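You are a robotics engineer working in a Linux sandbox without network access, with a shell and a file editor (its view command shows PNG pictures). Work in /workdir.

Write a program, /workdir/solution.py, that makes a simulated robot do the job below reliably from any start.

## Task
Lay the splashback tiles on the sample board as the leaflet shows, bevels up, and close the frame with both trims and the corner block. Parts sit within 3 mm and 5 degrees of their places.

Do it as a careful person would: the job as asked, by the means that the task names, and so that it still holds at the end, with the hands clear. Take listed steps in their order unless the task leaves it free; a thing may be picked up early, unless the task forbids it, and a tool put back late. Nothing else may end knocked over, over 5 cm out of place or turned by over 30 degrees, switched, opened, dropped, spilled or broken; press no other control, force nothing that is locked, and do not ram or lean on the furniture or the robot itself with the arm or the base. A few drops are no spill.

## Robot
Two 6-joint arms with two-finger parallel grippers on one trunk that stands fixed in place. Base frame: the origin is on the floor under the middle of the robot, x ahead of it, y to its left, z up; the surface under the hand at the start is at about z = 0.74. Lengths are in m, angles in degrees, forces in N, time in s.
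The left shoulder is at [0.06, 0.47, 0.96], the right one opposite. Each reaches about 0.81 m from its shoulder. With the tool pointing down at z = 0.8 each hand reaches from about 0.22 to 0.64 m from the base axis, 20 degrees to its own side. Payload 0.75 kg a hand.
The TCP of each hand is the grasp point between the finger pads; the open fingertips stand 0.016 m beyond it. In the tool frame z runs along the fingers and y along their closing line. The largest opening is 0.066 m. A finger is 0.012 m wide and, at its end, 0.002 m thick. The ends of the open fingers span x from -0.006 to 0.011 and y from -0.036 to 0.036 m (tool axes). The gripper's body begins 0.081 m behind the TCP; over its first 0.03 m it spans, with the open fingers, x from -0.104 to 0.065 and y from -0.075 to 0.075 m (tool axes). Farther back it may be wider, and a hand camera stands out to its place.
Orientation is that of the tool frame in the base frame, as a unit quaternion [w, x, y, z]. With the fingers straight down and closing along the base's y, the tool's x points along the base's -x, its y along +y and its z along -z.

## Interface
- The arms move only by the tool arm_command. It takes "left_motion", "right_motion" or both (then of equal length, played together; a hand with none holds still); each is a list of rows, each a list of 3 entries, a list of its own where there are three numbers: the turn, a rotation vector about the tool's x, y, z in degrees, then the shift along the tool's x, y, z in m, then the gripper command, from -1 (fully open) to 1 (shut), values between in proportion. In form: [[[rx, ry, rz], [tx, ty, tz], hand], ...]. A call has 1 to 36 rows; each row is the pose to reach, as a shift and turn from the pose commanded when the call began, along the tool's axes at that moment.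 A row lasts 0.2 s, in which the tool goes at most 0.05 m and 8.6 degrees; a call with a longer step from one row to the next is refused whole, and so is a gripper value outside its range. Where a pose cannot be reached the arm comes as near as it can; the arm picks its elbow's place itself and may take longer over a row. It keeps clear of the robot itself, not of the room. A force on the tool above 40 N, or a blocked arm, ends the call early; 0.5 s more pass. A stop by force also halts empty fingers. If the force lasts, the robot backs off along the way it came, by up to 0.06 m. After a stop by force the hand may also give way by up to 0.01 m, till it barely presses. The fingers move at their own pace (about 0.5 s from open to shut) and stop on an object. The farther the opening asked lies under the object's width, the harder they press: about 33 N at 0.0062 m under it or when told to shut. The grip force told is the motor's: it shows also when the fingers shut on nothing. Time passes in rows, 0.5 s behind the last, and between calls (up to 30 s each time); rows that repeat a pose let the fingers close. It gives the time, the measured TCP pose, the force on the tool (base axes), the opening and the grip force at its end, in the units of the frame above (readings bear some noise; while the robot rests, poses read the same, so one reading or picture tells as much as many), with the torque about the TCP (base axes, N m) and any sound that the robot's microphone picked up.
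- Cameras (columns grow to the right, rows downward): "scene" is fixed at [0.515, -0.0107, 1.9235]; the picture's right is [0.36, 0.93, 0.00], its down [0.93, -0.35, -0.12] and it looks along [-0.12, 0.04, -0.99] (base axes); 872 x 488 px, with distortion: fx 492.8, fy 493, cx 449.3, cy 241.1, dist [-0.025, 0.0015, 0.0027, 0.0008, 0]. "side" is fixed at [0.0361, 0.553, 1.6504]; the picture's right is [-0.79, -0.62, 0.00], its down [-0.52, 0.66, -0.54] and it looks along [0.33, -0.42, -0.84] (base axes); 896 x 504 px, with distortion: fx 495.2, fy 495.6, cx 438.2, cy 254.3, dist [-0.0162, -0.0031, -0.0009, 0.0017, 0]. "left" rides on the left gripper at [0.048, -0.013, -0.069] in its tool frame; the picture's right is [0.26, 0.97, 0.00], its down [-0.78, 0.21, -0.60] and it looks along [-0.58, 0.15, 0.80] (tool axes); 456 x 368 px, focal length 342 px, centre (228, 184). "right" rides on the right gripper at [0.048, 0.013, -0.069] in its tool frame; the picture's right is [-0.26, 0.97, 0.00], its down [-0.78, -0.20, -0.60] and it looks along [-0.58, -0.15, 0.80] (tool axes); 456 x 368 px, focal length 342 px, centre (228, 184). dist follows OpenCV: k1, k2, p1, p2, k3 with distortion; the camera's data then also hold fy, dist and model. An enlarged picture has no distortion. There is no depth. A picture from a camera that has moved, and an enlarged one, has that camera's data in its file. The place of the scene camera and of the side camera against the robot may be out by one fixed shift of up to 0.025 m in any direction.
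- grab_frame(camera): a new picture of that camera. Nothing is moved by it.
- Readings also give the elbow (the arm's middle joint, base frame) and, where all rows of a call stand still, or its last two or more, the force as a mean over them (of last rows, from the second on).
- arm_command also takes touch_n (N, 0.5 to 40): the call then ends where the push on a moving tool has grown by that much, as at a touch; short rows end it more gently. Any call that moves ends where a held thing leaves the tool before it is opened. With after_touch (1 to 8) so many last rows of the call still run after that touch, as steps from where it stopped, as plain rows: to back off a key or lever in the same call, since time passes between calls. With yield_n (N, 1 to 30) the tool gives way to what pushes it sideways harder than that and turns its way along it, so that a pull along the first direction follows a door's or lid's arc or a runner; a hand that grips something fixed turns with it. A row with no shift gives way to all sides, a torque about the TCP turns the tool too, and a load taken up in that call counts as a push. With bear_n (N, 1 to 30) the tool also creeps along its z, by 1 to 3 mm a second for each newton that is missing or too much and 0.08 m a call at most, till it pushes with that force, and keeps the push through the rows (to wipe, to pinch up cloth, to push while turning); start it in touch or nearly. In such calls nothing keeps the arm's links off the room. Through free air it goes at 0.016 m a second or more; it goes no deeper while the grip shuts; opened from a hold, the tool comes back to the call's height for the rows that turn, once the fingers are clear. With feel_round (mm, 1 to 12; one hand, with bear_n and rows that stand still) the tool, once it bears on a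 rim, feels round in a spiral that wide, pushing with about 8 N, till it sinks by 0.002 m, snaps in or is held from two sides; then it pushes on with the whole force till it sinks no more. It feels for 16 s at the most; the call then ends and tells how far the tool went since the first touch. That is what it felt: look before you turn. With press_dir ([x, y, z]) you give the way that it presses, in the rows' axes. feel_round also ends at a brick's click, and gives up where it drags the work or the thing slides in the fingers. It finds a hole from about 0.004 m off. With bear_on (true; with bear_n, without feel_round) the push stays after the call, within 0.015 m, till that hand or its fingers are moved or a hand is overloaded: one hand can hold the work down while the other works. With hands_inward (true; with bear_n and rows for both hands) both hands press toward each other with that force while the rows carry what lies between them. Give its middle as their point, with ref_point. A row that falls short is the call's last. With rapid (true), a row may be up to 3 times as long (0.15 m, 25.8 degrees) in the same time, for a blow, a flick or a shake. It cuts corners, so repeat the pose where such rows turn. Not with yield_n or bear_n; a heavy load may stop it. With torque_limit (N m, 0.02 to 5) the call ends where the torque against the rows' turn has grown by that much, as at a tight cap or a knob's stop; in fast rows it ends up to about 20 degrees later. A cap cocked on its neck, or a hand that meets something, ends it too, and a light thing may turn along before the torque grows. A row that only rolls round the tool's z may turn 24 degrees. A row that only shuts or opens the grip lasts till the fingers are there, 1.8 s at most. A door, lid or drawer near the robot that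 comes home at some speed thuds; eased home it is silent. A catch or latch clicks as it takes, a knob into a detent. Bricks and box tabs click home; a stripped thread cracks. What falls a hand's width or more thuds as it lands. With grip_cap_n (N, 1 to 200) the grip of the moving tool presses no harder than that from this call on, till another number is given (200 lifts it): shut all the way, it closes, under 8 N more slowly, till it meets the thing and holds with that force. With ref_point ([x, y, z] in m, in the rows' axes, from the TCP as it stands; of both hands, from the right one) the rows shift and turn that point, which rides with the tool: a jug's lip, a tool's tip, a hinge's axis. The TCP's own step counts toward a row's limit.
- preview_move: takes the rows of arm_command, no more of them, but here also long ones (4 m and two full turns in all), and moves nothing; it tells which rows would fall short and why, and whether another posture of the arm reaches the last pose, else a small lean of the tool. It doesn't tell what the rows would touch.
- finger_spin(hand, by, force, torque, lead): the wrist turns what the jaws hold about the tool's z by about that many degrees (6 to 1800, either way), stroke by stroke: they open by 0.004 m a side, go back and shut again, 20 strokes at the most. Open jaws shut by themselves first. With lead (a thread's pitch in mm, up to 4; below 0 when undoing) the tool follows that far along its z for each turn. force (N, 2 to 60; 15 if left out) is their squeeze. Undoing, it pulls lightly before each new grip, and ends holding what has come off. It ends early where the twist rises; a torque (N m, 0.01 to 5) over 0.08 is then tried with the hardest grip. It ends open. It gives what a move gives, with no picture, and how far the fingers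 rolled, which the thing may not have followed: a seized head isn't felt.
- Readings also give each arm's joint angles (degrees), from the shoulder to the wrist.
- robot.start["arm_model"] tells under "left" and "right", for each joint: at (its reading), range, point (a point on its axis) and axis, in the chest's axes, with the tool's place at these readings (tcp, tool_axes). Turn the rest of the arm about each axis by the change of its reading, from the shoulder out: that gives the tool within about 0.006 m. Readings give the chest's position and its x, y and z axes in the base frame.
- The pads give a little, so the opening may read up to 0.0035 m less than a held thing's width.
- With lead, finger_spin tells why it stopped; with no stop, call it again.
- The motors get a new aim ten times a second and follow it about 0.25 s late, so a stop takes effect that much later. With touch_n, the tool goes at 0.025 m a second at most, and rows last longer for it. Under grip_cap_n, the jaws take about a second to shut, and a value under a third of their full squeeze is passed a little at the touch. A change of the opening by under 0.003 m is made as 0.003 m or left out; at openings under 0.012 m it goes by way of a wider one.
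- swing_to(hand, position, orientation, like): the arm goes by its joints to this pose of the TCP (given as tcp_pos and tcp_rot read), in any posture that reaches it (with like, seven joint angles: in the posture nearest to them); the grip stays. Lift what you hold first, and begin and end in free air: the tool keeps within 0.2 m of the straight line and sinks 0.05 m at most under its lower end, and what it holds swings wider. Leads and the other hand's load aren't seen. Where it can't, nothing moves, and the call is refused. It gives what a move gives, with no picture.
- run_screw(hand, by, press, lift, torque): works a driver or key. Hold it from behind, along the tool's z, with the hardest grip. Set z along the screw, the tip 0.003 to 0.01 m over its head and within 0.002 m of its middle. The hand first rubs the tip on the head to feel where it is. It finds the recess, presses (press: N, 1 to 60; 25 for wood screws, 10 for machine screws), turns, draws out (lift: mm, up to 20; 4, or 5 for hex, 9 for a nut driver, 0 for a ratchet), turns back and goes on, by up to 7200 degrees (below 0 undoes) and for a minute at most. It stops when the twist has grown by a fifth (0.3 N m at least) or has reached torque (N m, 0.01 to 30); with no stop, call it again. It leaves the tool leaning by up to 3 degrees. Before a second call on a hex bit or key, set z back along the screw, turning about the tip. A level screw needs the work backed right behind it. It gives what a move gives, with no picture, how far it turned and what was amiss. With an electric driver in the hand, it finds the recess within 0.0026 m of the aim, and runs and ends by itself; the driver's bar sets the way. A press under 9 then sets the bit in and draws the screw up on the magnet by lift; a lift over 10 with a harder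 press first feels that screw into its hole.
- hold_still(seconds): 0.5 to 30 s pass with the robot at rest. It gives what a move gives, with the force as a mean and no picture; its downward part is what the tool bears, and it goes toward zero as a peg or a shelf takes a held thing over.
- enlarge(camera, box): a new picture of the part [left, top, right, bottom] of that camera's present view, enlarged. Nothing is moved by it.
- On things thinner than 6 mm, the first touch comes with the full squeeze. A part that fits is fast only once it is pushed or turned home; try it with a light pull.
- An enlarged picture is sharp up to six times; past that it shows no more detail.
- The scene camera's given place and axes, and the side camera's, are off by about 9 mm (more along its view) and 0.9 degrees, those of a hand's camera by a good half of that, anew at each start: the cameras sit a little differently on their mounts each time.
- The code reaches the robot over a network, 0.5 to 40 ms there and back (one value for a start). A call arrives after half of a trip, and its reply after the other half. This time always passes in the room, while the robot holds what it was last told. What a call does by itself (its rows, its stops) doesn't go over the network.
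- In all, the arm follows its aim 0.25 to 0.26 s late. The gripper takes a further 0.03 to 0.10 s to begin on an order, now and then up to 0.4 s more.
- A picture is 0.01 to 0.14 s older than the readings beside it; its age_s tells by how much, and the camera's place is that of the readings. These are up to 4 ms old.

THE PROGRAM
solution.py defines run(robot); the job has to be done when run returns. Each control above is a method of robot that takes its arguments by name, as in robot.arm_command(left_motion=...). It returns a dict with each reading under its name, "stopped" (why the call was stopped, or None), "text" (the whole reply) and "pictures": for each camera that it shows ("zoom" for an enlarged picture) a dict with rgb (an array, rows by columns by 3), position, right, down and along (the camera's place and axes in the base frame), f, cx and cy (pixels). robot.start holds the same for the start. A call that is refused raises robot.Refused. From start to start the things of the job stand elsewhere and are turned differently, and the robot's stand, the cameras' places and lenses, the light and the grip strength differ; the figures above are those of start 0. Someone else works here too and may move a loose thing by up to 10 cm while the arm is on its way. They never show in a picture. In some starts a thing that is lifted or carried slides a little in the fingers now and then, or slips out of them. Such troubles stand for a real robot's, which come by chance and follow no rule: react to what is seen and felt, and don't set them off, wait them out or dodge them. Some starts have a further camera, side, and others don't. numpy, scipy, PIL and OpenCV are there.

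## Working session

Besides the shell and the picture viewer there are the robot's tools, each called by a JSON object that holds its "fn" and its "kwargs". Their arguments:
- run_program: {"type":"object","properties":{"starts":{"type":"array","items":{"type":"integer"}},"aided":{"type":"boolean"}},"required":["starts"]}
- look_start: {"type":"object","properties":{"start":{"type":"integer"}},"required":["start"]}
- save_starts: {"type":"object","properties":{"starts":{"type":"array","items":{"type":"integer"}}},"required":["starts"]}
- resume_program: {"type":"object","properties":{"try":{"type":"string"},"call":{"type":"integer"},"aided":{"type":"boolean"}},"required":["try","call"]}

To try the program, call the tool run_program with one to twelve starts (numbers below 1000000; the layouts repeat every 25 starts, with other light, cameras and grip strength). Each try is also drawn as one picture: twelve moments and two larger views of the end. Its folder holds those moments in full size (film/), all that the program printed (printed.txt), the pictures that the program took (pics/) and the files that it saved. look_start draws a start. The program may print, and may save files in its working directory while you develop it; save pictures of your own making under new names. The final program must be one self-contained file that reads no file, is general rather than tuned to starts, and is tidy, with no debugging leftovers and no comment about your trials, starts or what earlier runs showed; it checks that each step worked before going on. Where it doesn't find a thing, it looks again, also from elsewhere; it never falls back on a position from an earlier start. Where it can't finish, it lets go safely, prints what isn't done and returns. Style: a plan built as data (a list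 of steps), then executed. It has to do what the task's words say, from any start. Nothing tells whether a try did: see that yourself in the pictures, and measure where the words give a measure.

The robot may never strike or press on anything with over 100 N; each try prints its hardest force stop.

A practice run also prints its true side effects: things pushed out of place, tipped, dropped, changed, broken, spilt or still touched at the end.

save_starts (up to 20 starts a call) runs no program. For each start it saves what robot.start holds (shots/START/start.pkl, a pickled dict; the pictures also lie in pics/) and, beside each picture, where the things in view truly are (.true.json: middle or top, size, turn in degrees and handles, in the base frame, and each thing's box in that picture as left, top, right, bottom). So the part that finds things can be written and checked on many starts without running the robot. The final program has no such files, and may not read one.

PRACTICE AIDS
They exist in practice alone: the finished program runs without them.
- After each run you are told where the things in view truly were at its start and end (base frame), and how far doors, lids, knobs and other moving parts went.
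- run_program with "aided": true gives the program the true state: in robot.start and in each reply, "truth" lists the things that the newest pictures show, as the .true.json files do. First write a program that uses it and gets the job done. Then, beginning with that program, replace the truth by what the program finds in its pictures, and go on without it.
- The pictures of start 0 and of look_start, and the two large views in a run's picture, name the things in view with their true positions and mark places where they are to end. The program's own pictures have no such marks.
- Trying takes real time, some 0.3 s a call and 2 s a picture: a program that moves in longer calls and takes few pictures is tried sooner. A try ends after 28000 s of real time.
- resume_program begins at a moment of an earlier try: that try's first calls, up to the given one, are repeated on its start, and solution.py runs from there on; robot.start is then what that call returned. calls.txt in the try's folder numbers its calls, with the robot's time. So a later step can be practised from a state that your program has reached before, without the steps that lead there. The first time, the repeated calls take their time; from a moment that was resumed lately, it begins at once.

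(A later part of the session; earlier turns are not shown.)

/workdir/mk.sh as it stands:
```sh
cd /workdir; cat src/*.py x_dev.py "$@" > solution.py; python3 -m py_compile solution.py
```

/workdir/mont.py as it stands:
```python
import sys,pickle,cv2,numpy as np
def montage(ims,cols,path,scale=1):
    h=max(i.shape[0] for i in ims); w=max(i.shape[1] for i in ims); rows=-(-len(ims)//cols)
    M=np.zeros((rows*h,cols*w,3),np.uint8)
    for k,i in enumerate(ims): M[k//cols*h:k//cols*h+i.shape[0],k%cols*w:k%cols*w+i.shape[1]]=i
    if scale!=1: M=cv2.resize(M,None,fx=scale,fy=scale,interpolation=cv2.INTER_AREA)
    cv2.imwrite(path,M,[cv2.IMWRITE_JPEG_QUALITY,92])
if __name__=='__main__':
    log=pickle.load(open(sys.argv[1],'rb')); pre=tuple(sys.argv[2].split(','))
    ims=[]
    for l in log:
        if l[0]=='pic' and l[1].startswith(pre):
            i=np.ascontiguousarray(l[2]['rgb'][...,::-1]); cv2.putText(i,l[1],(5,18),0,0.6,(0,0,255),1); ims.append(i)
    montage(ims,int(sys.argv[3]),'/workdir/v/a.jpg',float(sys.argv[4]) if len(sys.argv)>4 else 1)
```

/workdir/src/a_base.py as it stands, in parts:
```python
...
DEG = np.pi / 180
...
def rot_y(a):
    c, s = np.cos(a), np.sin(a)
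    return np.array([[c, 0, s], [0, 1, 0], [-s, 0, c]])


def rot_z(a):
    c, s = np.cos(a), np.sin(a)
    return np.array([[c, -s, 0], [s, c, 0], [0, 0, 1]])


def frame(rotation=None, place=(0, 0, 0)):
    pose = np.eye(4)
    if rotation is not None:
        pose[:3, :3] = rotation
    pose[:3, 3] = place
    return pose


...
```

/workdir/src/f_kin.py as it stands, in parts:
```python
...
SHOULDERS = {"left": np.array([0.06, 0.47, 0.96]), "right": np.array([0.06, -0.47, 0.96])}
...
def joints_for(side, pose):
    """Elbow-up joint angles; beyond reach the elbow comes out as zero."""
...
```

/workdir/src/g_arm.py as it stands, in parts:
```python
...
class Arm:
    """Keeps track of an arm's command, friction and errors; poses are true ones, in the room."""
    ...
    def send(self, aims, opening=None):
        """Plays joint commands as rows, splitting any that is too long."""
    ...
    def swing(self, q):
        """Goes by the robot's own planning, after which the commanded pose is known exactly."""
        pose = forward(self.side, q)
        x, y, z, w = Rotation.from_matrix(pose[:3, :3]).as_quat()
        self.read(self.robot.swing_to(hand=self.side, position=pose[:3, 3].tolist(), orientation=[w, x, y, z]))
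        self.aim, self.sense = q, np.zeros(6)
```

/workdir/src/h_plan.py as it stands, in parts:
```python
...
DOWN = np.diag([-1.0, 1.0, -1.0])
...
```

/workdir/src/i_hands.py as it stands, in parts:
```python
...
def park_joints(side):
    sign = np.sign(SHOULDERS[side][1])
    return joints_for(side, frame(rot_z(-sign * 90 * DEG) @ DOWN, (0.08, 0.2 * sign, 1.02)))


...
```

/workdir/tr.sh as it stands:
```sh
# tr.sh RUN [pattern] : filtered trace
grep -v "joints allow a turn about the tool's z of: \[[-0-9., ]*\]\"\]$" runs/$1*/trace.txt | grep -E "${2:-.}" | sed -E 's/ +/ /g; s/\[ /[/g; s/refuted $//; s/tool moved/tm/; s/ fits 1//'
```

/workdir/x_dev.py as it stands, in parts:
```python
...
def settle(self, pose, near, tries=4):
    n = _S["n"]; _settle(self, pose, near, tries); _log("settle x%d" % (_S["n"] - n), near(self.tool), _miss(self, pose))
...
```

```bash
cd /workdir && bash tr.sh 015 | awk '$2>=901' | cut -c1-260 | head -150
```

```text
1374.1 901 survey: pics to #220; 17 parts, missing []; laid: 0:0.5,0.7/0.0 1:0.6,-0.4/0.0 2:0.6,0.1/-0.0 3:0.9,0.1/-0.1 4:1.0,-0.1/0.0 5:1.0,0.7/-0.0 6:1.0,-0.1/0.0 7:1.1,0.8/0.0 8:1.3,0.6/0.2 9:1.2,1.0/0.1 10:1.4,1.0/-0.0 11:1.1,0.9/0.4 12:1.6,-0.5/-0.5 13:1.
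1374.1 901 DO ('pin', ['the corner block on the corner pin'])
1374.1 901 CARRY right corner block [513.7 -466. 740. ] cost 0.1 tilt 0 off 0 spots 1
1395.2 903 look#221 True share 0.96 of 138 tm [0.2 0.1 -0.3] [0. 0.1 -0.1] corner block [12. 16.] [12. 16.] vs guess [0.6 -0.7 -0. 0. 0. 0.5] b(-99.6 -555.5 -0.0 | 0.0 -0.0 24.8) 
1395.2 903 TAKE 
1396.6 904 settle x0 True miss [-0.1 0.8 0. ] rot [-0.2 0.1 -0. ] F [-5.7 0. 1.1]
1397.9 905 glide: miss [-0.8 0.2 0.9] rot [-0.1 0. -0. ] F [1.5 0.8 2.1]
1397.9 905 settle x0 True miss [-0.8 0.2 0.9] rot [-0.1 0. -0. ] F [1.5 0.8 2.1]
1399.0 906 set_fingers: asked 7.0 width 15.4 force 24.4
1399.0 906 take: width 15.4 miss [-0.8 0.3 0.6] rot [-0. 0. 0.1] F [2.6 0.4 5.3]
1399.0 906 PUT 
1403.2 908 look#222 True fits 7 share 0.75 of 83 tm [0.4 -0.3 -0.1] [-0. -0. -0.] corner block [1. 10.] [2. 13.] vs guess [-0.6 -0.3 -1. 0.3 2.5 -0.1] b(-207.8 -305.3 39.5 | 0.5 2.3 0.1) slot[-0.8 0.5 27.9] max 28.3 
1404.8 909 glide: miss [-0.2 0.7 0. ] rot [0.1 0.3 -0.5] F [1.1 0. 2.1]
1404.8 910 look#223 True fits 7 share 0.68 of 76 tm [0.1 0.1 0.1] [-0. 0. 0.] corner block [1. 10.] [2. 13.] vs guess [0.2 0.1 -0.1 0.2 0.1 -0.2] b(-207.0 -304.9 27.0 | 0.3 0.4 -0.7) slot[-0. 0.9 15.4] max 15.5 
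1408.2 914 settle x4 True miss [-0.1 -0.6 -0.2] rot [-0.3 0. 0. ] F [-0.7 -1.5 2.2]
1409.4 915 glide: miss [-0. 0.4 1.7] rot [-0.1 0. 0.4] F [0.7 1.5 2.5]
1409.4 916 look#224 True share 0.73 of 78 tm [-0. 0.1 0.1] [-0. 0. 0.] corner block [2. 12.] [2. 13.] vs guess [0.1 -0.1 -0.1 0.1 -0.3 0. ] b(-207.0 -306.2 16.8 | -0.3 -0.3 0.4) slot[0. -0.4 5.2] max 5.2 
1410.6 917 set_fingers: asked 23.0 width 23.4 force 0.1
1416.0 921 survey: pics to #225; 17 parts, missing []; laid: 0:0.5,0.3/-0.0 1:0.5,-0.4/-0.0 2:0.4,0.1/0.0 3:0.9,0.1/-0.0 4:1.0,0.3/0.0 5:1.0,0.2/-0.0 6:0.9,-0.1/0.0 7:1.1,0.7/0.0 8:1.3,0.6/0.2 9:1.2,1.0/-0.1 10:1.4,1.0/0.1 11:1.1,0.8/0.4 12:1.6,-0.5/-0.5 13:1.
1416.0 921 BEAR_ON right at [413.4 -213.9 780.7] shift [0. 0. 0.] tilt 0
1424.1 923 look#226 True share 0.91 of 420 tm [-0.7 0.5 -0.1] [0.1 0.1 -0. ] 
1425.6 924 set_fingers: asked 0.0 width 0.0 force 26.2
1425.6 924 settle x0 True miss [0.5 1.1 -0. ] rot [0. -0. -0.1] F [-5.2 -3.9 0.8]
1426.5 925 glide: miss [-0.4 -1. -1.1] rot [-0.1 0.1 -0. ] F [-0.7 -0.5 1.4]
1430.3 927 bear_on: height -0.4
1430.3 927 DO ('pin', ['the long trim on the near pins'])
1430.3 927 CARRY right long trim [313.2 -72.2 740. ] cost 1.7 tilt 12 off 0 spots 1
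1433.7 929 look#227 True share 0.97 of 376 tm [1.3 -1. 0.2] [-0.1 -0. -0.1] long trim [126. 11.] [127. 11.] vs guess [0.7 -0.3 -0. -0. 0. -0.1] b(-306.2 -164.5 -0.0 | -0.0 -0.0 91.4) slot[-99.2 -15.6 -11.6] max 102.8 
1433.7 929 TAKE 
1435.2 930 settle x0 True miss [-1.6 -1.6 0. ] rot [0. -0.1 0. ] F [-3.2 -6.2 1.6]
1436.5 931 glide: miss [0.8 0. 0.6] rot [-0. -0.1 0. ] F [-3. -5.2 2. ]
1436.5 931 settle x0 True miss [0.8 0. 0.6] rot [-0. -0.1 0. ] F [-3. -5.2 2. ]
1437.6 932 set_fingers: asked 7.0 width 15.0 force 23.8
1437.6 932 take: width 15.0 miss [1.2 0.7 0.2] rot [0.1 0.1 -0.1] F [-3.3 -5.9 2.6]
1437.6 932 PUT 
1440.5 934 look#228 True fits 6 share 0.79 of 174 tm [-0.3 0. -0.2] [0.1 -0.1 0.1] long trim [26. 0.] [32. 0.] vs guess [-0. 0.1 -0.8 0.1 0.1 0.1] b(-207.0 -150.2 36.0 | 0.1 -0.2 89.9) slot[-0. -1.3 24.4] max 25.0 
1442.2 935 glide: miss [0.5 1. 1.3] rot [0. -0.3 -0. ] F [0.2 0.1 1.4]
1442.2 936 look#229 True share 0.75 of 177 tm [-0.5 -0.2 -0.3] [-0. 0. 0.] long trim [28. 0.] [32. 0.] vs guess [-0.6 0.6 -0.1 0.3 -0.1 0.2] b(-207.0 -147.3 28.3 | -0.4 -0.3 90.1) slot[-0. 1.6 16.7] max 17.6 
1442.2 937 refine#230 [0.3 -0.3 0. -0. 0. -0.2] slot[0.2 1.3 16.7] max 17.6
1446.8 943 settle x6 True miss [-0.2 0.4 -1. ] rot [0.1 -0.2 0. ] F [0.7 0.5 1.9]
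1447.9 944 glide: miss [-0.1 -0.2 2.3] rot [-0.1 0.2 -0.1] F [-0.7 -2.5 7.8]
1447.9 945 look#231 True share 0.76 of 173 tm [0.3 0.1 0.1] [0. -0. 0.] long trim [28. 0.] [30. 0.] vs guess [0. 0.3 0.1 -2.3 0.2 0.3] b(-207.2 -148.5 17.5 | 0.1 2.2 90.3) slot[-0.2 0.4 5.9] max 11.7 
1449.8 947 look#232 True fits 2 share 0.82 of 171 tm [0.3 -0. -0.1] [-0. -0. -0.] long trim [26. 0.] [31. 0.] vs guess [0.3 0.2 -0.1 0. 0.2 -0.2] b(-207.2 -148.3 39.8 | -0.0 0.2 89.8) slot[-0.2 0.6 28.2] max 28.7 
1451.0 948 glide: miss [-0.3 -0.4 -3.1] rot [-0.3 0.3 -0.2] F [-1.6 -1.3 2. ]
1451.0 949 look#233 True fits 6 share 0.75 of 175 tm [-0.1 0.1 0. ] [0. -0. 0.] long trim [26. 0.] [31. 0.] vs guess [-0.1 0.4 -0.1 -0.4 0.1 -0.2] b(-207.4 -148.9 23.9 | 0.4 0.7 89.6) slot[-0.4 -0. 12.3] max 14.2 
1451.0 950 refine#234 [-0.3 -1.3 0.1 -0. -0. -0.1] slot[-0.7 -1.4 12.3] max 14.3
1456.0 956 settle x6 False miss [-1.2 -2.4 -1. ] rot [-0.4 0.1 0.1] F [5.9 7.3 -4.3]
1457.2 957 glide: miss [0.5 2.2 3.3] rot [0.5 -0.2 -0.1] F [0.1 0.5 4.3]
1457.2 958 look#235 True fits 4 share 0.74 of 167 tm [0. 0.1 -0. ] [0. -0. 0.] long trim [26. 0.] [30. 0.] vs guess [0.2 -11.4 0.5 -2.2 0.2 0. ] b(-207.3 -160.5 18.9 | 0.1 2.0 90.1) slot[-0.3 -11.6 7.3] max 12.6 
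1459.3 960 look#236 True share 0.84 of 152 tm [-0. -0.1 -0. ] [-0. -0. -0.] long trim [27. 0.] [30. 0.] vs guess [-0. 0.2 -0.1 -0.4 0.2 -0.1] b(-206.4 -149.7 39.7 | -0.0 0.6 90.0) slot[0.6 -0.8 28.1] max 29.6 
1460.5 961 glide: miss [-0.1 -1.2 -0.4] rot [-0.2 0. -0. ] F [-1. -1.1 2.3]
1460.5 962 look#237 True share 0.79 of 156 tm [-0.1 0.2 0.1] [0. -0. 0.] long trim [28. 0.] [32. 0.] vs guess [-0.1 0.6 0.2 -0.9 0.1 -0.4] b(-205.9 -149.5 26.9 | 0.1 1.1 89.6) slot[1.1 -0.6 15.3] max 18.1 
1460.5 963 refine#238 fits 3 [-0.5 10.1 -0.2 -0. 0. 0.1] slot[0.4 9.5 15.2] max 17.9
1465.4 969 settle x6 False miss [-0.1 1.1 1. ] rot [0.1 0.2 -0.1] F [-4. -3.9 2. ]
1466.7 970 glide: miss [1.6 2.3 7.6] rot [0.8 -0.1 -0.1] F [-0.9 -2. 10.6]
1466.7 971 look#239 True share 0.79 of 160 tm [-0.1 0. -0. ] [0. -0. 0.] long trim [26. 0.] [30. 0.] vs guess [0.6 0.1 0.4 -0.8 0.2 0.2] b(-203.7 -145.2 23.1 | 0.2 -0.1 90.0) slot[3.3 3.7 11.5] max 11.8 
1468.6 973 look#240 True share 0.82 of 159 tm [-0. -0. -0.] [-0. 0. -0.] long trim [27. 0.] [31. 0.] vs guess [0.1 0.5 -0.2 -0.2 0.1 -0. ] b(-206.4 -148.0 39.5 | 0.1 0.0 89.8) slot[0.6 0.9 27.9] max 28.1 
1469.8 974 glide: miss [-0.1 0.3 1.1] rot [0.1 0.1 -0.2] F [0.8 -0.5 1. ]
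1469.8 975 look#241 True share 0.83 of 161 tm [0. 0. 0.] [0. -0. 0.] long trim [28. 0.] [31. 0.] vs guess [0. 0.3 0. -0.1 0.1 -0.1] b(-207.1 -147.0 28.2 | 0.1 -0.0 89.8) slot[-0.1 1.9 16.6] max 16.7 
1469.8 976 refine#242 [-0.7 -1.2 0. 0. 0. 0.4] slot[-0.8 0.7 16.7] max 16.7
1474.4 982 settle x6 False miss [0.7 -0.3 1. ] rot [-0. 0. 0.] F [6.6 7.4 -4. ]
1475.7 983 glide: miss [1.5 2.5 7.6] rot [1. -0.3 -0. ] F [-1.1 -1.9 11.6]
1475.7 984 look#243 True share 0.77 of 164 tm [0.1 0. -0. ] [0. -0. 0.] long trim [26. 0.] [30. 0.] vs guess [0.6 0.4 0.3 -0.7 0.2 0. ] b(-204.3 -144.9 23.0 | -0.1 -0.3 90.1) slot[2.7 4. 11.4] max 12.2 
1477.5 986 look#244 True share 0.81 of 156 tm [-0. -0. -0.] [-0. 0. -0.] long trim [27. 0.] [30. 0.] vs guess [0. 0.2 -0.2 0. 0.1 -0. ] b(-205.8 -147.4 39.6 | -0.3 -0.3 89.9) slot[1.2 1.5 28. ] max 28.7 
1478.8 987 glide: miss [0.7 0.6 0.5] rot [0.2 -0.1 -0.1] F [0.6 1.2 2.7]
1478.8 988 look#245 True share 0.80 of 159 tm [-0.1 -0. -0. ] [0. -0. 0.] long trim [26. 0.] [29. 0.] vs guess [-0.2 0.3 0.1 0.1 0.1 0.1] b(-207.7 -148.0 27.8 | 0.0 -0.3 90.0) slot[-0.7 0.9 16.2] max 16.9 
1478.8 989 refine#246 [-0.4 -1.1 0. -0. -0. 0.2] slot[-1.1 -0.2 16.2] max 16.9
1478.8 989 settle x0 True miss [0.2 -0.2 0.7] rot [0.3 0. 0.2] F [0.6 1.2 2.7]
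1480.3 990 glide: miss [0.1 -0.8 -0.1] rot [-0. -0. 0.1] F [0.4 -1. 2.3]
1480.3 991 look#247 True share 0.75 of 146 tm [0. 0.1 0.1] [0. -0. 0.] long trim [26. 0.] [30. 0.] vs guess [0.3 0.3 0.3 1.1 0.1 0.2] b(-207.7 -149.5 15.2 | 0.2 -1.3 90.5) slot[-0.7 -0.6 3.6] max 7.0 
1481.5 992 set_fingers: asked 23.0 width 22.9 force 0.1
1487.8 996 survey: pics to #248; 17 parts, missing []; laid: 0:0.5,-0.5/-0.0 1:0.5,-0.4/0.0 2:0.4,0.1/-0.0 3:0.9,0.1/0.2 4:1.0,0.3/0.0 5:1.0,-0.1/-0.0 6:0.9,-0.1/-0.0 7:1.1,0.7/-0.1 8:1.3,0.6/0.3 9:1.1,1.0/-0.1 10:1.0,1.0/-0.1 11:0.8,0.8/0.3 12:1.6,-0.6/-0.9 1
1487.8 996 BEAR_ON right at [414.3 -150.9 780.7] shift [0. 0. 0.] tilt 0
1493.1 998 look#249 True share 0.96 of 477 tm [-0.3 -0.1 0.2] [-0.1 0.2 -0. ] 
1494.6 999 set_fingers: asked 0.0 width 0.0 force 25.9
1494.6 999 settle x0 True miss [1.2 -0.8 0. ] rot [-0. 0.2 -0.4] F [-4.9 -4.8 1.4]
1495.5 1000 glide: miss [-0.9 0.7 -0.7] rot [-0.2 0.1 0.1] F [1.1 -0.7 1.9]
1499.4 1002 bear_on: height -0.5
1499.4 1002 BEAR_ON right at [409.8 35.5 780.3] shift [0. 0. 0.] tilt 15
1503.1 1004 look#250 True share 0.93 of 250 tm [0.5 -0.3 -0.4] [-0.1 -0.2 -0.1] 
1504.6 1005 set_fingers: asked 0.0 width 0.0 force 25.8
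1504.6 1005 settle x0 True miss [0.2 1.5 0. ] rot [-0.1 -0.2 -0.1] F [-3.2 -6.1 1.5]
1505.8 1006 glide: miss [0.5 1. 0.3] rot [0.2 -0.2 0. ] F [0.5 1.9 2. ]
1509.6 1008 bear_on: height -0.9
1509.6 1008 DO ('pin', ['the short trim on the right pins'])
1509.6 1008 CARRY right short trim [610.5 -391.4 740. ] cost 2.4 tilt 12 off 0 spots 1
1514.3 1010 look#251 True share 0.83 of 698 tm [-0.7 0.4 1.1] [-0.1 -0.1 0.1] short trim [94. 11.] [94. 11.] vs guess [0.6 -0.7 -0. -0. 0. 0.1] b(-3.9 -479.3 -0.0 | -0.0 -0.0 90.1) 
1514.3 1010 TAKE 
1515.6 1011 settle x0 True miss [-2.1 1.3 0. ] rot [0. 0.3 -0.2] F [-8.2 -0.7 1.4]
1516.9 1012 glide: miss [1.8 1.5 1.5] rot [0.2 -0.4 -0.1] F [0.9 0.5 1.9]
1518.5 1014 settle x2 False miss [-0.3 -0.3 2.2] rot [-0.3 -0.3 0.3] F [8.8 1.1 -3.1]
1519.6 1015 set_fingers: asked 7.0 width 14.9 force 24.8
1519.6 1015 take: width 14.9 miss [-0.3 0.2 3.5] rot [-0.4 -0.4 0.3] F [1.6 -0.3 0.2]
1519.6 1015 PUT 
1526.1 1017 look#252 True fits 2 share 0.96 of 118 tm [-0. -0.2 -0.6] [0.1 0.2 -0.1] short trim [27. 0.] [31. 0.] vs guess [-6.4 -0.2 -0.1 0.2 -0.7 -0.1] b(-107.4 -305.7 38.3 | 0.2 -0.6 0.1) slot[-7.9 0.1 26.7] max 27.7 
1527.4 1018 glide: miss [-1.9 0.4 -1.3] rot [0.1 0.2 -0.3] F [-7.1 -4.1 1.6]
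1527.4 1019 look#253 True share 0.94 of 106 tm [-0.2 0.2 -0.1] [0. -0. 0.] short trim [27. 0.] [31. 0.] vs guess [-0.2 0.1 -0.2 0.1 0.3 -0.1] b(-101.7 -305.3 25.6 | 0.2 0.5 -0.4) slot[-2.2 0.5 14. ] max 14.8 
1527.4 1020 refine#254 fits 5 [0. 0. 0. 0. 0. 0.] slot[-2.2 0.5 14. ] max 14.8
1532.8 1026 settle x6 False miss [-0.4 -1.8 -0.7] rot [-0.3 -0.2 -0.1] F [-4.7 -3.4 0.6]
1533.9 1027 glide: miss [1.7 0.4 7.3] rot [0.2 -0.6 -0. ] F [-3.7 -1.3 12.8]
1533.9 1028 look#255 True share 0.96 of 101 tm [0. 0.1 0.1] [0. -0. -0.] short trim [28. 0.] [31. 0.] vs guess [-0.3 -0. 0.6 0.1 0.4 -0. ] b(-98.3 -307.2 22.9 | 0.0 -0.4 -0.1) slot[1.2 -1.4 11.3] max 11.9 
1535.7 1030 look#256 True share 0.97 of 104 tm [-0. -0.1 0.1] [0. -0. -0.] short trim [27. 0.] [28. 0.] vs guess [-0.4 -0.1 0.2 0.1 -0.2 0. ] b(-100.3 -306.4 37.9 | 0.4 -0.1 -0.1) slot[-0.8 -0.6 26.3] max 26.5 
1536.8 1031 glide: miss [-1.1 -1.3 -1.1] rot [-0. 0.2 -0.4] F [-6.5 -3.4 1.8]
1536.8 1032 look#257 True share 0.95 of 103 tm [-0. 0. -0.] [0. -0. -0.] short trim [27. 0.] [30. 0.] vs guess [-0.4 0. -0. 0.1 0.2 -0.1] b(-101.0 -307.0 26.0 | 0.1 0.5 -0.5) slot[-1.5 -1.2 14.4] max 15.2 
1536.8 1033 refine#258 fits 5 [0. 0. 0. 0. 0. 0.] slot[-1.5 -1.2 14.4] max 15.2
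1541.7 1039 settle x6 False miss [-0.6 -1.3 -0.2] rot [-0.2 0.3 0. ] F [8.3 6. -3.3]
1542.8 1040 glide: miss [1.6 0.4 7.6] rot [0.2 -0.6 -0. ] F [-6. -4.2 12.5]
1542.8 1041 look#259 True share 0.94 of 99 tm [-0. 0.1 0. ] [0. -0. -0.] short trim [26. 0.] [30. 0.] vs guess [-0.6 0. 0.2 0.1 0.4 -0. ] b(-98.9 -306.7 22.9 | 0.2 0.1 0.0) slot[0.6 -0.9 11.3] max 11.5 
1544.7 1043 look#260 True share 0.95 of 101 tm [-0. 0. -0.] [-0. 0. -0.] short trim [25. 0.] [27. 0.] vs guess [-0.4 0. -0.1 0.1 -0. -0.1] b(-98.9 -305.1 38.2 | 0.1 -0.0 -0.1) slot[0.6 0.7 26.6] max 26.6 
1545.7 1044 glide: miss [-0.9 0.3 -0.7] rot [0.1 -0.1 -0.1] F [1.5 1.7 3. ]
1545.7 1045 look#261 True share 0.95 of 103 tm [-0. 0. 0.1] [0. 0. -0.] short trim [28. 0.] [31. 0.] vs guess [-0.8 0.1 0.1 0.1 0.1 -0.1] b(-99.9 -305.4 26.5 | 0.2 0.1 -0.1) slot[-0.4 0.4 14.9] max 15.0 
1545.7 1046 refine#262 fits 5 [0. 0. 0. 0. 0. 0.] slot[-0.4 0.4 14.9] max 15.0
1548.4 1049 settle x3 True miss [-0.4 0.3 1. ] rot [0.1 0.1 0.1] F [1.4 0.3 -4.6]
1549.8 1050 glide: miss [-0.1 0.1 7.6] rot [0.1 -0.7 -0.2] F [-5.8 -2.6 13.5]
1549.8 1051 look#263 True share 0.95 of 101 tm [-0. -0. 0.] [0. -0. 0.] short trim [28. 0.] [31. 0.] vs guess [-0.4 -0. 0.4 0.1 0.7 0.1] b(-99.0 -305.3 23.0 | 0.4 0.0 0.0) slot[0.5 0.5 11.4] max 11.6 
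1551.6 1053 look#264 True share 0.97 of 97 tm [0.1 -0. -0.1] [-0. -0. -0.] short trim [27. 0.] [27. 0.] vs guess [-0.4 -0. -0.2 0.1 0. -0.1] b(-99.5 -305.9 38.8 | 0.4 -0.1 -0.2) slot[0. -0.1 27.2] max 27.5 
1552.6 1054 glide: miss [-1.5 -0.5 -1.6] rot [0. 0.3 -0.2] F [-5.4 -2.2 2.4]
1552.6 1055 look#265 True share 0.96 of 103 tm [0. -0.1 0.1] [0. -0. -0.] short trim [28. 0.] [31. 0.] vs guess [-0.6 0. 0.1 0.2 0.4 -0.1] b(-101.6 -305.0 25.7 | 0.2 0.7 -0.3) slot[-2.1 0.8 14.1] max 15.3 
1552.6 1056 refine#266 fits 5 [0. 0. 0. 0. 0. 0.] slot[-2.1 0.8 14.1] max 15.3
1554.7 1058 settle x2 True miss [-0.2 -0.4 0.3] rot [-0.2 0. -0. ] F [-5.3 -4.6 1.8]
1556.0 1059 glide: miss [1.6 0.6 7.9] rot [0.1 -0.7 0.1] F [-3.2 -2.2 13.2]
1556.0 1060 look#267 True share 0.96 of 100 tm [-0. -0. -0.] [0. -0. 0.] short trim [28. 0.] [30. 0.] vs guess [-0.5 -0. 0.3 0.1 1.3 0. ] b(-98.5 -304.3 23.1 | 0.1 0.5 0.1) slot[1. 1.5 11.5] max 12.5 
1557.9 1062 look#268 True share 0.93 of 96 tm [-0. -0. -0.1] [-0. 0. -0.] short trim [24. 0.] [27. 0.] vs guess [-0.3 -0. -0.2 0.2 -0.2 -0.1] b(-99.7 -306.5 38.8 | 0.2 -0.3 -0.3) slot[-0.2 -0.7 27.2] max 27.7 
1558.9 1063 glide: miss [-1. -1.6 -1.7] rot [-0.2 0.3 -0.2] F [-1.1 -1.7 2. ]
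1558.9 1064 look#269 True share 0.95 of 101 tm [0.1 0. 0.1] [0. -0. -0.] short trim [27. 0.] [30. 0.] vs guess [-0.5 0.1 0.2 0.1 0.1 -0.1] b(-102.3 -307.4 25.6 | -0.1 0.4 -0.2) slot[-2.8 -1.6 14. ] max 14.7 
1558.9 1065 refine#270 fits 5 [0. 0. 0. 0. 0. 0.] slot[-2.8 -1.6 14. ] max 14.7
1560.8 1067 settle x2 True miss [0.5 -0.2 1.6] rot [0. -0.3 -0.2] F [3.4 2.5 -4. ]
1562.2 1068 glide: miss [2.3 0.5 7.7] rot [0.1 -0.6 -0.1] F [-4. -1.7 12.2]
1562.2 1069 look#271 True share 0.95 of 96 tm [-0.2 0.1 0. ] [0. 0. 0.] short trim [26. 0.] [29. 0.] vs guess [-0.5 0. 0.4 0.2 1.8 -0.1] b(-98.3 -305.4 23.1 | 0.4 0.9 -0.4) slot[1.2 0.4 11.5] max 13.1 
1564.0 1071 look#272 True share 0.97 of 87 tm [-0.1 -0.1 -0.1] [-0. 0. 0.] short trim [24. 0.] [24. 0.] vs guess [-0.4 0. -0. 0.1 0.1 -0.1] b(-98.9 -305.7 38.7 | 0.1 0.6 -0.2) slot[0.6 0.1 27.1] max 28.1 
1572.8 1074 look#273 True share 0.90 of 99 tm [0.6 0.4 -0.2] [-0. -0. -0.] short trim [26. 0.] [30. 0.] vs guess [0. 0.7 -0.6 0.1 0.3 0.1] b(-100.7 -305.8 37.6 | 0.1 -0.4 -179.8) slot[-1.2 0. 26. ] max 26.7 
1573.8 1075 glide: miss [-0.5 -0.4 -0.2] rot [-0.2 0.6 0.3] F [-1. 0.2 1.8]
1573.8 1076 look#274 True share 0.88 of 94 tm [-0.4 -0.1 0. ] [0. -0. 0.] short trim [27. 0.] [31. 0.] vs guess [-0.5 -0.1 0.1 0.2 0.2 0.1] b(-100.6 -307.6 26.8 | 0.0 -0.8 -179.6) slot[-1.1 -1.8 15.2] max 16.6 
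1573.8 1077 refine#275 fits 5 [0. 0. 0. 0. 0. 0.] slot[-1.1 -1.8 15.2] max 16.6
1575.9 1079 settle x2 True miss [0.4 0.4 1.3] rot [0. -0.1 0. ] F [0. 0.2 -4.9]
1577.2 1080 glide: miss [0.7 0.3 7.5] rot [0.1 -0.2 -0. ] F [-1.9 -1.9 12.4]
1577.2 1081 look#276 True share 0.81 of 104 tm [-0.2 -0. -0. ] [-0. -0. 0.] short trim [27. 0.] [31. 0.] vs guess [-0.3 -0. 0.1 0.2 -0.1 0. ] b(-98.5 -306.3 22.8 | -0.2 0.4 -180.0) slot[1. -0.5 11.2] max 11.9 
1579.1 1083 look#277 True share 0.92 of 100 tm [0.1 0.1 -0. ] [0. -0. 0.] short trim [27. 0.] [30. 0.] vs guess [-0.2 0.1 -0.1 0.2 0.2 0.1] b(-98.9 -306.5 40.9 | -0.3 0.0 -179.7) slot[0.6 -0.7 29.3] max 29.3 
1587.8 1086 look#278 True share 0.96 of 93 tm [0.2 -0.4 0. ] [-0. 0.1 -0. ] short trim [24. 0.] [25. 0.] vs guess [-0.2 -0.2 0.3 0.2 0.3 -0.1] b(-98.8 -305.0 42.0 | 0.4 0.1 0.0) slot[0.7 0.8 30.4] max 30.6 
1589.1 1087 glide: miss [1.6 1.4 1.8] rot [0.3 -0.1 -0. ] F [1. -0.1 2.4]
1589.1 1088 look#279 True share 0.94 of 98 tm [-0.2 0. 0.1] [0. -0. 0.] short trim [27. 0.] [29. 0.] vs guess [-0.3 0. 0.1 0.1 0.5 -0.2] b(-98.2 -304.3 29.0 | 0.4 0.4 -0.3) slot[1.3 1.5 17.4] max 18.1 
1589.1 1089 refine#280 fits 5 [0. 0. 0. 0. 0. 0.] slot[1.3 1.5 17.4] max 18.1
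1590.3 1090 settle x1 True miss [0.3 -0.4 -1. ] rot [-0.2 -0.1 -0. ] F [8. 5.1 -3.2]
1591.5 1091 glide: miss [2.8 1.1 7.5] rot [0.4 -0.8 0.1] F [-5.1 -4.4 12.2]
1591.5 1092 look#281 True fits 2 share 0.89 of 98 tm [-0.2 0. -0. ] [0. -0. 0.] short trim [26. 0.] [31. 0.] vs guess [-0.2 -0. 0.5 0.1 2. 0.1] b(-96.5 -305.1 22.9 | 0.3 1.1 0.1) slot[3. 0.7 11.3] max 13.2 
1591.5 1092 !! trouble in put the short trim does not go down
1591.5 1092 !! trouble in carry the short trim does not go down
1591.5 1092 PRINT Trouble: the short trim does not go down.
1591.5 1092 LET_GO 
```

```bash
cd /workdir && cat show.py && python3 show.py 015 252 254 254r 230 238 235
```

```text
# python3 show.py rundir i j k ...  -> v/a.jpg  (overlay of logged looks; suffix b = before fit, r = raw)
from devlib import *
import sys
def load(run): return pickle.load(open(glob.glob(f'/workdir/runs/{run}*/pics.pkl')[0],'rb'))
def view_of(e):
    v=View.__new__(View); v.rgb=cv2.imdecode(e['jpg'],1)[...,::-1].astype(np.float32); v.clear=cv2.imdecode(e['clear'],0); v.f,v.centre,v.given=e['f'],e['centre'],e['given']; return v
def wire(v,camera,things,sc,box):
    x0,y0,x1,y1=box
    im=cv2.resize(np.ascontiguousarray(v.rgb[y0:y1,x0:x1,::-1]).astype(np.uint8),None,fx=sc,fy=sc,interpolation=cv2.INTER_CUBIC)
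    for k,t in enumerate(things):
        for s in t.shape.solids:
            for j in (1,2):
                P=s.points[:,j]
                if np.isnan(P).any(): continue
                for p in v.project(camera,apply(t.pose,P)):
                    cv2.circle(im,tuple(np.int32(np.round(((p-(x0,y0)+0.5)*sc-0.5)*16)).tolist()),18,[(0,255,255),(0,255,0),(0,0,255),(255,255,0),(255,0,255)][k%5],-1,cv2.LINE_AA,4)
    return im
if __name__=='__main__':
    L=load(sys.argv[1]); ims=[]
    for a in sys.argv[2:]:
        e=L[int(a.rstrip('br'))]; v=view_of(e); b=a.endswith('b')
        sc=(1.5 if len(sys.argv)<7 else 1) if v.rgb.shape[1]<500 else 0.8
        if a.endswith('r'): im=cv2.resize(v.rgb[...,::-1].astype(np.uint8),None,fx=sc,fy=sc,interpolation=cv2.INTER_CUBIC)
        else: im=overlay(v,e['camera0' if b else 'camera'],[Thing(*t) for t in e['before' if b else 'after']],2,sc)
        cv2.putText(im,a+' '+e['tag'],(4,16),0,0.55,(0,255,255),1); ims.append(im)
    h=max(i.shape[0] for i in ims); w=max(i.shape[1] for i in ims); c=min(len(ims),max(1,1400//w))
    ims=[np.pad(i,((0,h-i.shape[0]),(0,w-i.shape[1]),(0,0))) for i in ims]; ims+=[ims[0]*0]*(-len(ims)%c)
    cv2.imwrite('v/a.jpg',np.vstack([np.hstack(ims[k:k+c]) for k in range(0,len(ims),c)]),[1,88])
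```

View /workdir/v/a.jpg

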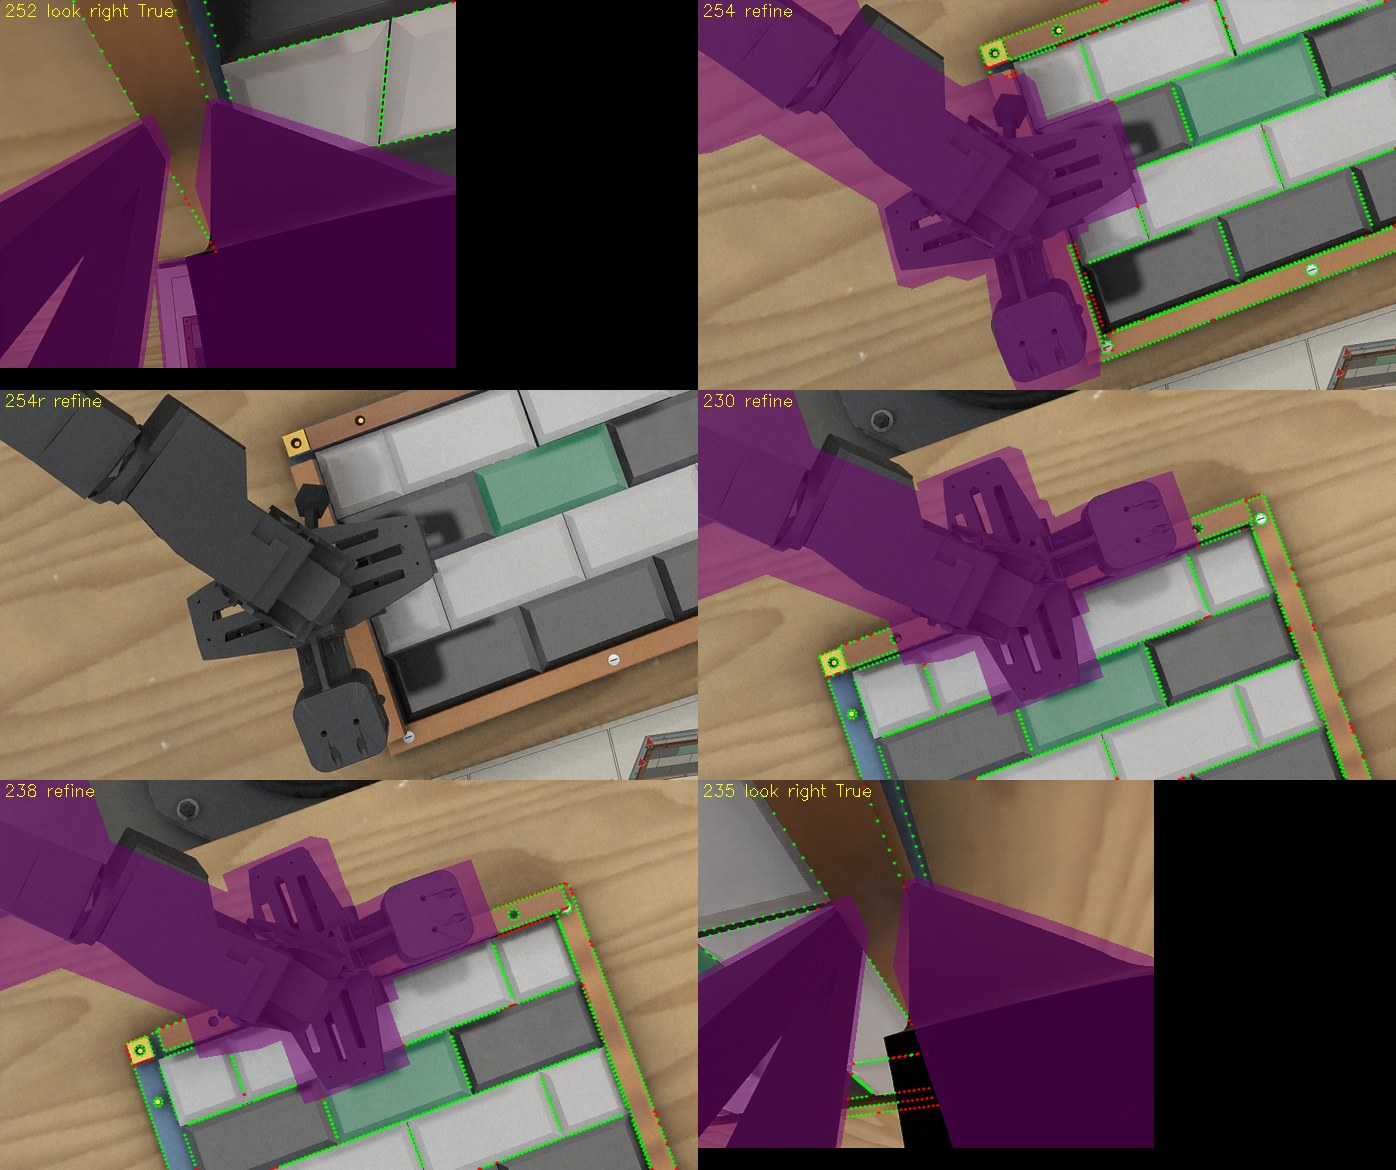

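```bash
cd /workdir; bash tr.sh 015 | awk '$2>=209 && $2<=218' | cut -c1-260; bash tr.sh 015 | awk '($2>=671 && $2<=679)||($2>=774 && $2<=781)' | cut -c1-200
```

```text
 335.8 209 survey: pics to #46; 17 parts, missing []; laid: 0:0.5,0.7/-0.1 1:0.5,-0.4/0.0
 335.8 209 CARRY right black tile [450.9 -27.1 751.6] cost 1.2 tilt 12 off 0 spots 31
 341.4 211 look#47 True share 0.95 of 648 tm [-0.1 -0.1 0.6] [0.2 -0.1 -0.1] black tile [55. 13.] [55. 14.] vs guess [0. 0.2 -0. -0. 0. 0.1] b(-169.9 -116.7 11.6 | -0.0 -0.0 90.8) slot[-45.6 -66.8 -0. ] max 67.1 
 341.4 211 TAKE 
 343.1 212 settle x0 True miss [-1.7 -0.8 0. ] rot [-0.5 0.2 -0.2] F [-7.7 -8.9 1.3]
 344.4 213 glide: miss [0. 2.7 1.4] rot [0.3 -0.3 0.1] F [2.1 1.7 1.8]
 345.9 215 settle x2 False miss [-1.3 -2.2 -1.6] rot [-0.4 0.6 0.2] F [-3.6 -5.1 1.9]
 347.0 216 set_fingers: asked 40.1 width 48.1 force 27.1
 347.0 216 take: width 48.1 miss [-0.9 -2.4 -1.6] rot [-0.5 0.6 -0.1] F [-6.5 -6.7 1.8]
 347.0 216 PUT 
 347.0 216 !! trouble in put the black tile cannot be set down as it is held
 347.0 216 !! trouble in carry the black tile cannot be set down as it is held
 347.0 216 PRINT Trouble: the black tile cannot be set down as it is held.
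 347.0 216 LET_GO 
 349.5 218 PRINT While letting go: the black tile cannot be set down as it is held.
1033.9 671 survey: pics to #153; 17 parts, missing []; laid: 0:0.5,0.3/-0.1 1:0.5,-0.4/-0.0 2:0.4,0.1/0.0 3:0.9,0.1/-0.1 4:1.0,-0.4/0.1 5:1.0,-0.2/-0.0 6:0.9,-0.1/0.0 7:1.3,0.7/0.3 8:1.3,0.6/0.1 9:1.3
1033.9 671 PUSH right half tile shift [-0.6 5.5 0. ] tilt 25 cost 0.3 expect slot[1.2 0.7 -0. ] max 1.2
1039.5 673 look#154 True share 0.93 of 470 tm [-0.5 -0.1 -0.2] [-0.1 0.1 0.1] 
1041.0 674 set_fingers: asked 0.0 width 0.0 force 25.7
1042.4 676 settle x2 True miss [-0.8 -0.5 0.4] rot [0. -0. -0.2] F [6.5 8.9 -3.8]
1043.9 677 glide: miss [-1.7 -0.6 -1.7] rot [-0.1 0.3 -0.1] F [-6. -7.2 2.9]
1045.4 679 settle x2 False miss [0.6 1.8 4.1] rot [0.5 -0.3 0.1] F [2.6 3.2 -5.3]
1045.4 679 !! trouble in push the fingers do not get down beside the half tile
1045.4 679 PRINT Trouble: the fingers do not get down beside the half tile.
1045.4 679 LET_GO 
1186.7 774 survey: pics to #177; 17 parts, missing []; laid: 0:0.5,-0.4/-0.1 1:0.4,-0.4/-0.0 2:0.4,0.2/-0.0 3:0.9,0.5/-0.2 4:0.9,-0.3/0.0 5:0.9,0.3/-0.0 6:0.9,-0.1/0.1 7:1.2,0.7/0.2 8:1.2,0.6/0.1 9:1.
1186.7 774 PUSH right grey tile shift [16.6 3.3 0. ] tilt 25 cost 0.2 expect slot[1.2 0.7 -0. ] max 1.2
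1192.3 776 look#178 True share 0.93 of 453 tm [0.4 0.4 0.2] [0.1 -0.1 0.1] 
1193.8 777 set_fingers: asked 0.0 width 0.0 force 26.0
1194.5 778 settle x1 True miss [0.3 1.3 -0.3] rot [0.2 -0.1 0. ] F [-5.2 -9.1 1.7]
1196.0 779 glide: miss [-1.3 -1. -1. ] rot [-0.1 0.1 -0. ] F [0.2 0.6 1.5]
1197.7 781 settle x2 False miss [1.2 4.1 5.7] rot [0.8 -0.2 -0.4] F [4.7 9.3 -4.7]
1197.7 781 !! trouble in push the fingers do not get down beside the grey tile
1197.7 781 PRINT Trouble: the fingers do not get down beside the grey tile.
1197.7 781 LET_GO 
```

```bash
cd /workdir
cat e4.py | head -60; cat devlib.py; cat ed.py; cat x_pins.py
```

```text
def run(robot):
    log=[]; L=Arm(robot,'left',log); R=Arm(robot,'right',log)
    np.set_printoptions(precision=2,suppress=True,linewidth=170)
    PL,PR=tool([0.08,0.2,1.02],-90),tool([0.08,-0.2,1.02],90)
    L.swing(PL); R.swing(PR)
    A=R; side='right'
    P=tool([0.55,-0.1,0.86],40,25,40); A.swing(P); q0=ik(side,P)
    def goq(q,n=1):
        qa=ik(side,A.cmd); A.rows([fk(side,qa+(q-qa)*i/n) for i in range(1,n+1)])
        log.append(('pic','h',{k:v for k,v in robot.grab_frame(camera=side)['pictures'][side].items() if k!='rgb'},A.last))
    for sg in (-1,1):
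        goq(q0-sg*np.radians(4),5); goq(q0,5)
        for k in range(1,22):
            goq(q0-sg*np.radians(0.15*k))
    pickle.dump(log,open('log.pkl','wb'))
import glob,pickle,json,os
for _f in sorted(glob.glob('/workdir/src/*.py')): exec(compile(open(_f).read(),_f,'exec'))
np.set_printoptions(precision=2,suppress=True,linewidth=170)
from mont import montage
def overlay(view,camera,things,reach=3,scale=1):
    im=np.ascontiguousarray(view.rgb[...,::-1]).astype(np.uint8)
    im[view.clear==0]=im[view.clear==0]//2+np.uint8([60,0,60])
    im=cv2.resize(im,None,fx=scale,fy=scale,interpolation=cv2.INTER_CUBIC)
    e=find_edges(view,camera,things,reach)
    if len(e.owner)==0: return im
    poses=np.array([t.pose for t in things]); P=np.einsum('nij,nj->ni',poses[e.owner,:3,:3],e.local)+poses[e.owner,:3,3]
    px=view.project(camera,P); miss=((px-e.pixel)*e.normal).sum(1)
    for p,m,w in zip(px,miss,e.weight):
        c=(0,255,0) if (w>0.15 and abs(m)<1.2) else (0,0,255)
        cv2.circle(im,tuple(np.int32(np.round(((p+0.5)*scale-0.5)*16)).tolist()),14,c,-1,cv2.LINE_AA,4)
    return im
def truth(s):
    th={}
    for f in glob.glob(f'/workdir/shots/{s%25}/pics/*.true.json'):
        for t in json.load(open(f))['things']: th[(t['name'],tuple(t['centre']))]=t
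    return list(th.values())
class Fake:
    def __init__(s,n): s.start=pickle.load(open(f'/workdir/shots/{n%25}/start.pkl','rb'))
def restore(run,n):
    f=glob.glob(f'/workdir/runs/{run}*/state{n:04d}.pkl')[0]; J=Job(Fake(int(f.split('start')[1].split('/')[0])))
    R=J.room; R.camera,R.leaflet,R.front,th,arms=pickle.load(open(f,'rb')); th=[Thing(*t) for t in th]; R.board,R.parts=th[0],th[1:]; R.stale=False
    for a,s in zip(J.hands.arms,arms): a.mount,a.errors,a.doubt,a.edges,a.calibrated=s; a.busy=False
    return J
def sub(f,a,b,n=1):
    s=open(f).read(); assert s.count(a)>=1,(f,a); assert n==0 or s.count(a)==1,('many',f,a); open(f,'w').write(s.replace(a,b))
def between(f,a,b,new):
    s=open(f).read(); i=s.index(a); j=s.index(b,i) if b else len(s); open(f,'w').write(s[:i]+new+s[j:])
A,B,C,D1,R,E,K,G,P,H,J=['/workdir/src/'+n+'.py' for n in 'a_base b_shapes c_fit d1_find d2_room e_fingers f_kin g_arm h_plan i_hands j_job'.split()]
PLAN = [PLAN[0], *PLAN[-4:-1]]
```

```bash
cd /workdir && cat > x_exp.py <<'E'
def run(robot):
    log=[]; arms=[Arm(robot,s) for s in SHOULDERS]
    for a in arms: a.swing(park_joints(a.side))
    a=arms[1]
    for place,yaw,tilt in (((0.41,-0.05,0.87),90,12),((0.515,-0.2,0.87),0,12),((0.33,-0.2,0.87),0,0)):
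        q0=joints_for('right',frame(rot_z(yaw*DEG)@rot_y(-tilt*DEG)@DOWN,place)); a.swing(q0)
        a.send([q0-3*DEG]); a.send([q0-DEG]); rec=[]
        for d in np.r_[np.arange(-1,2,0.1),np.arange(2,-3,-0.1),np.arange(-3,1.5,0.1)]:
            a.send([q0+d*DEG]); rec.append((a.aim,a.q,a.reply['right_contact_force']))
        log.append((q0,rec))
    pickle.dump(log,open('log.pkl','wb'))
E
bash mk.sh x_exp.py
```

```text
(no output)
```

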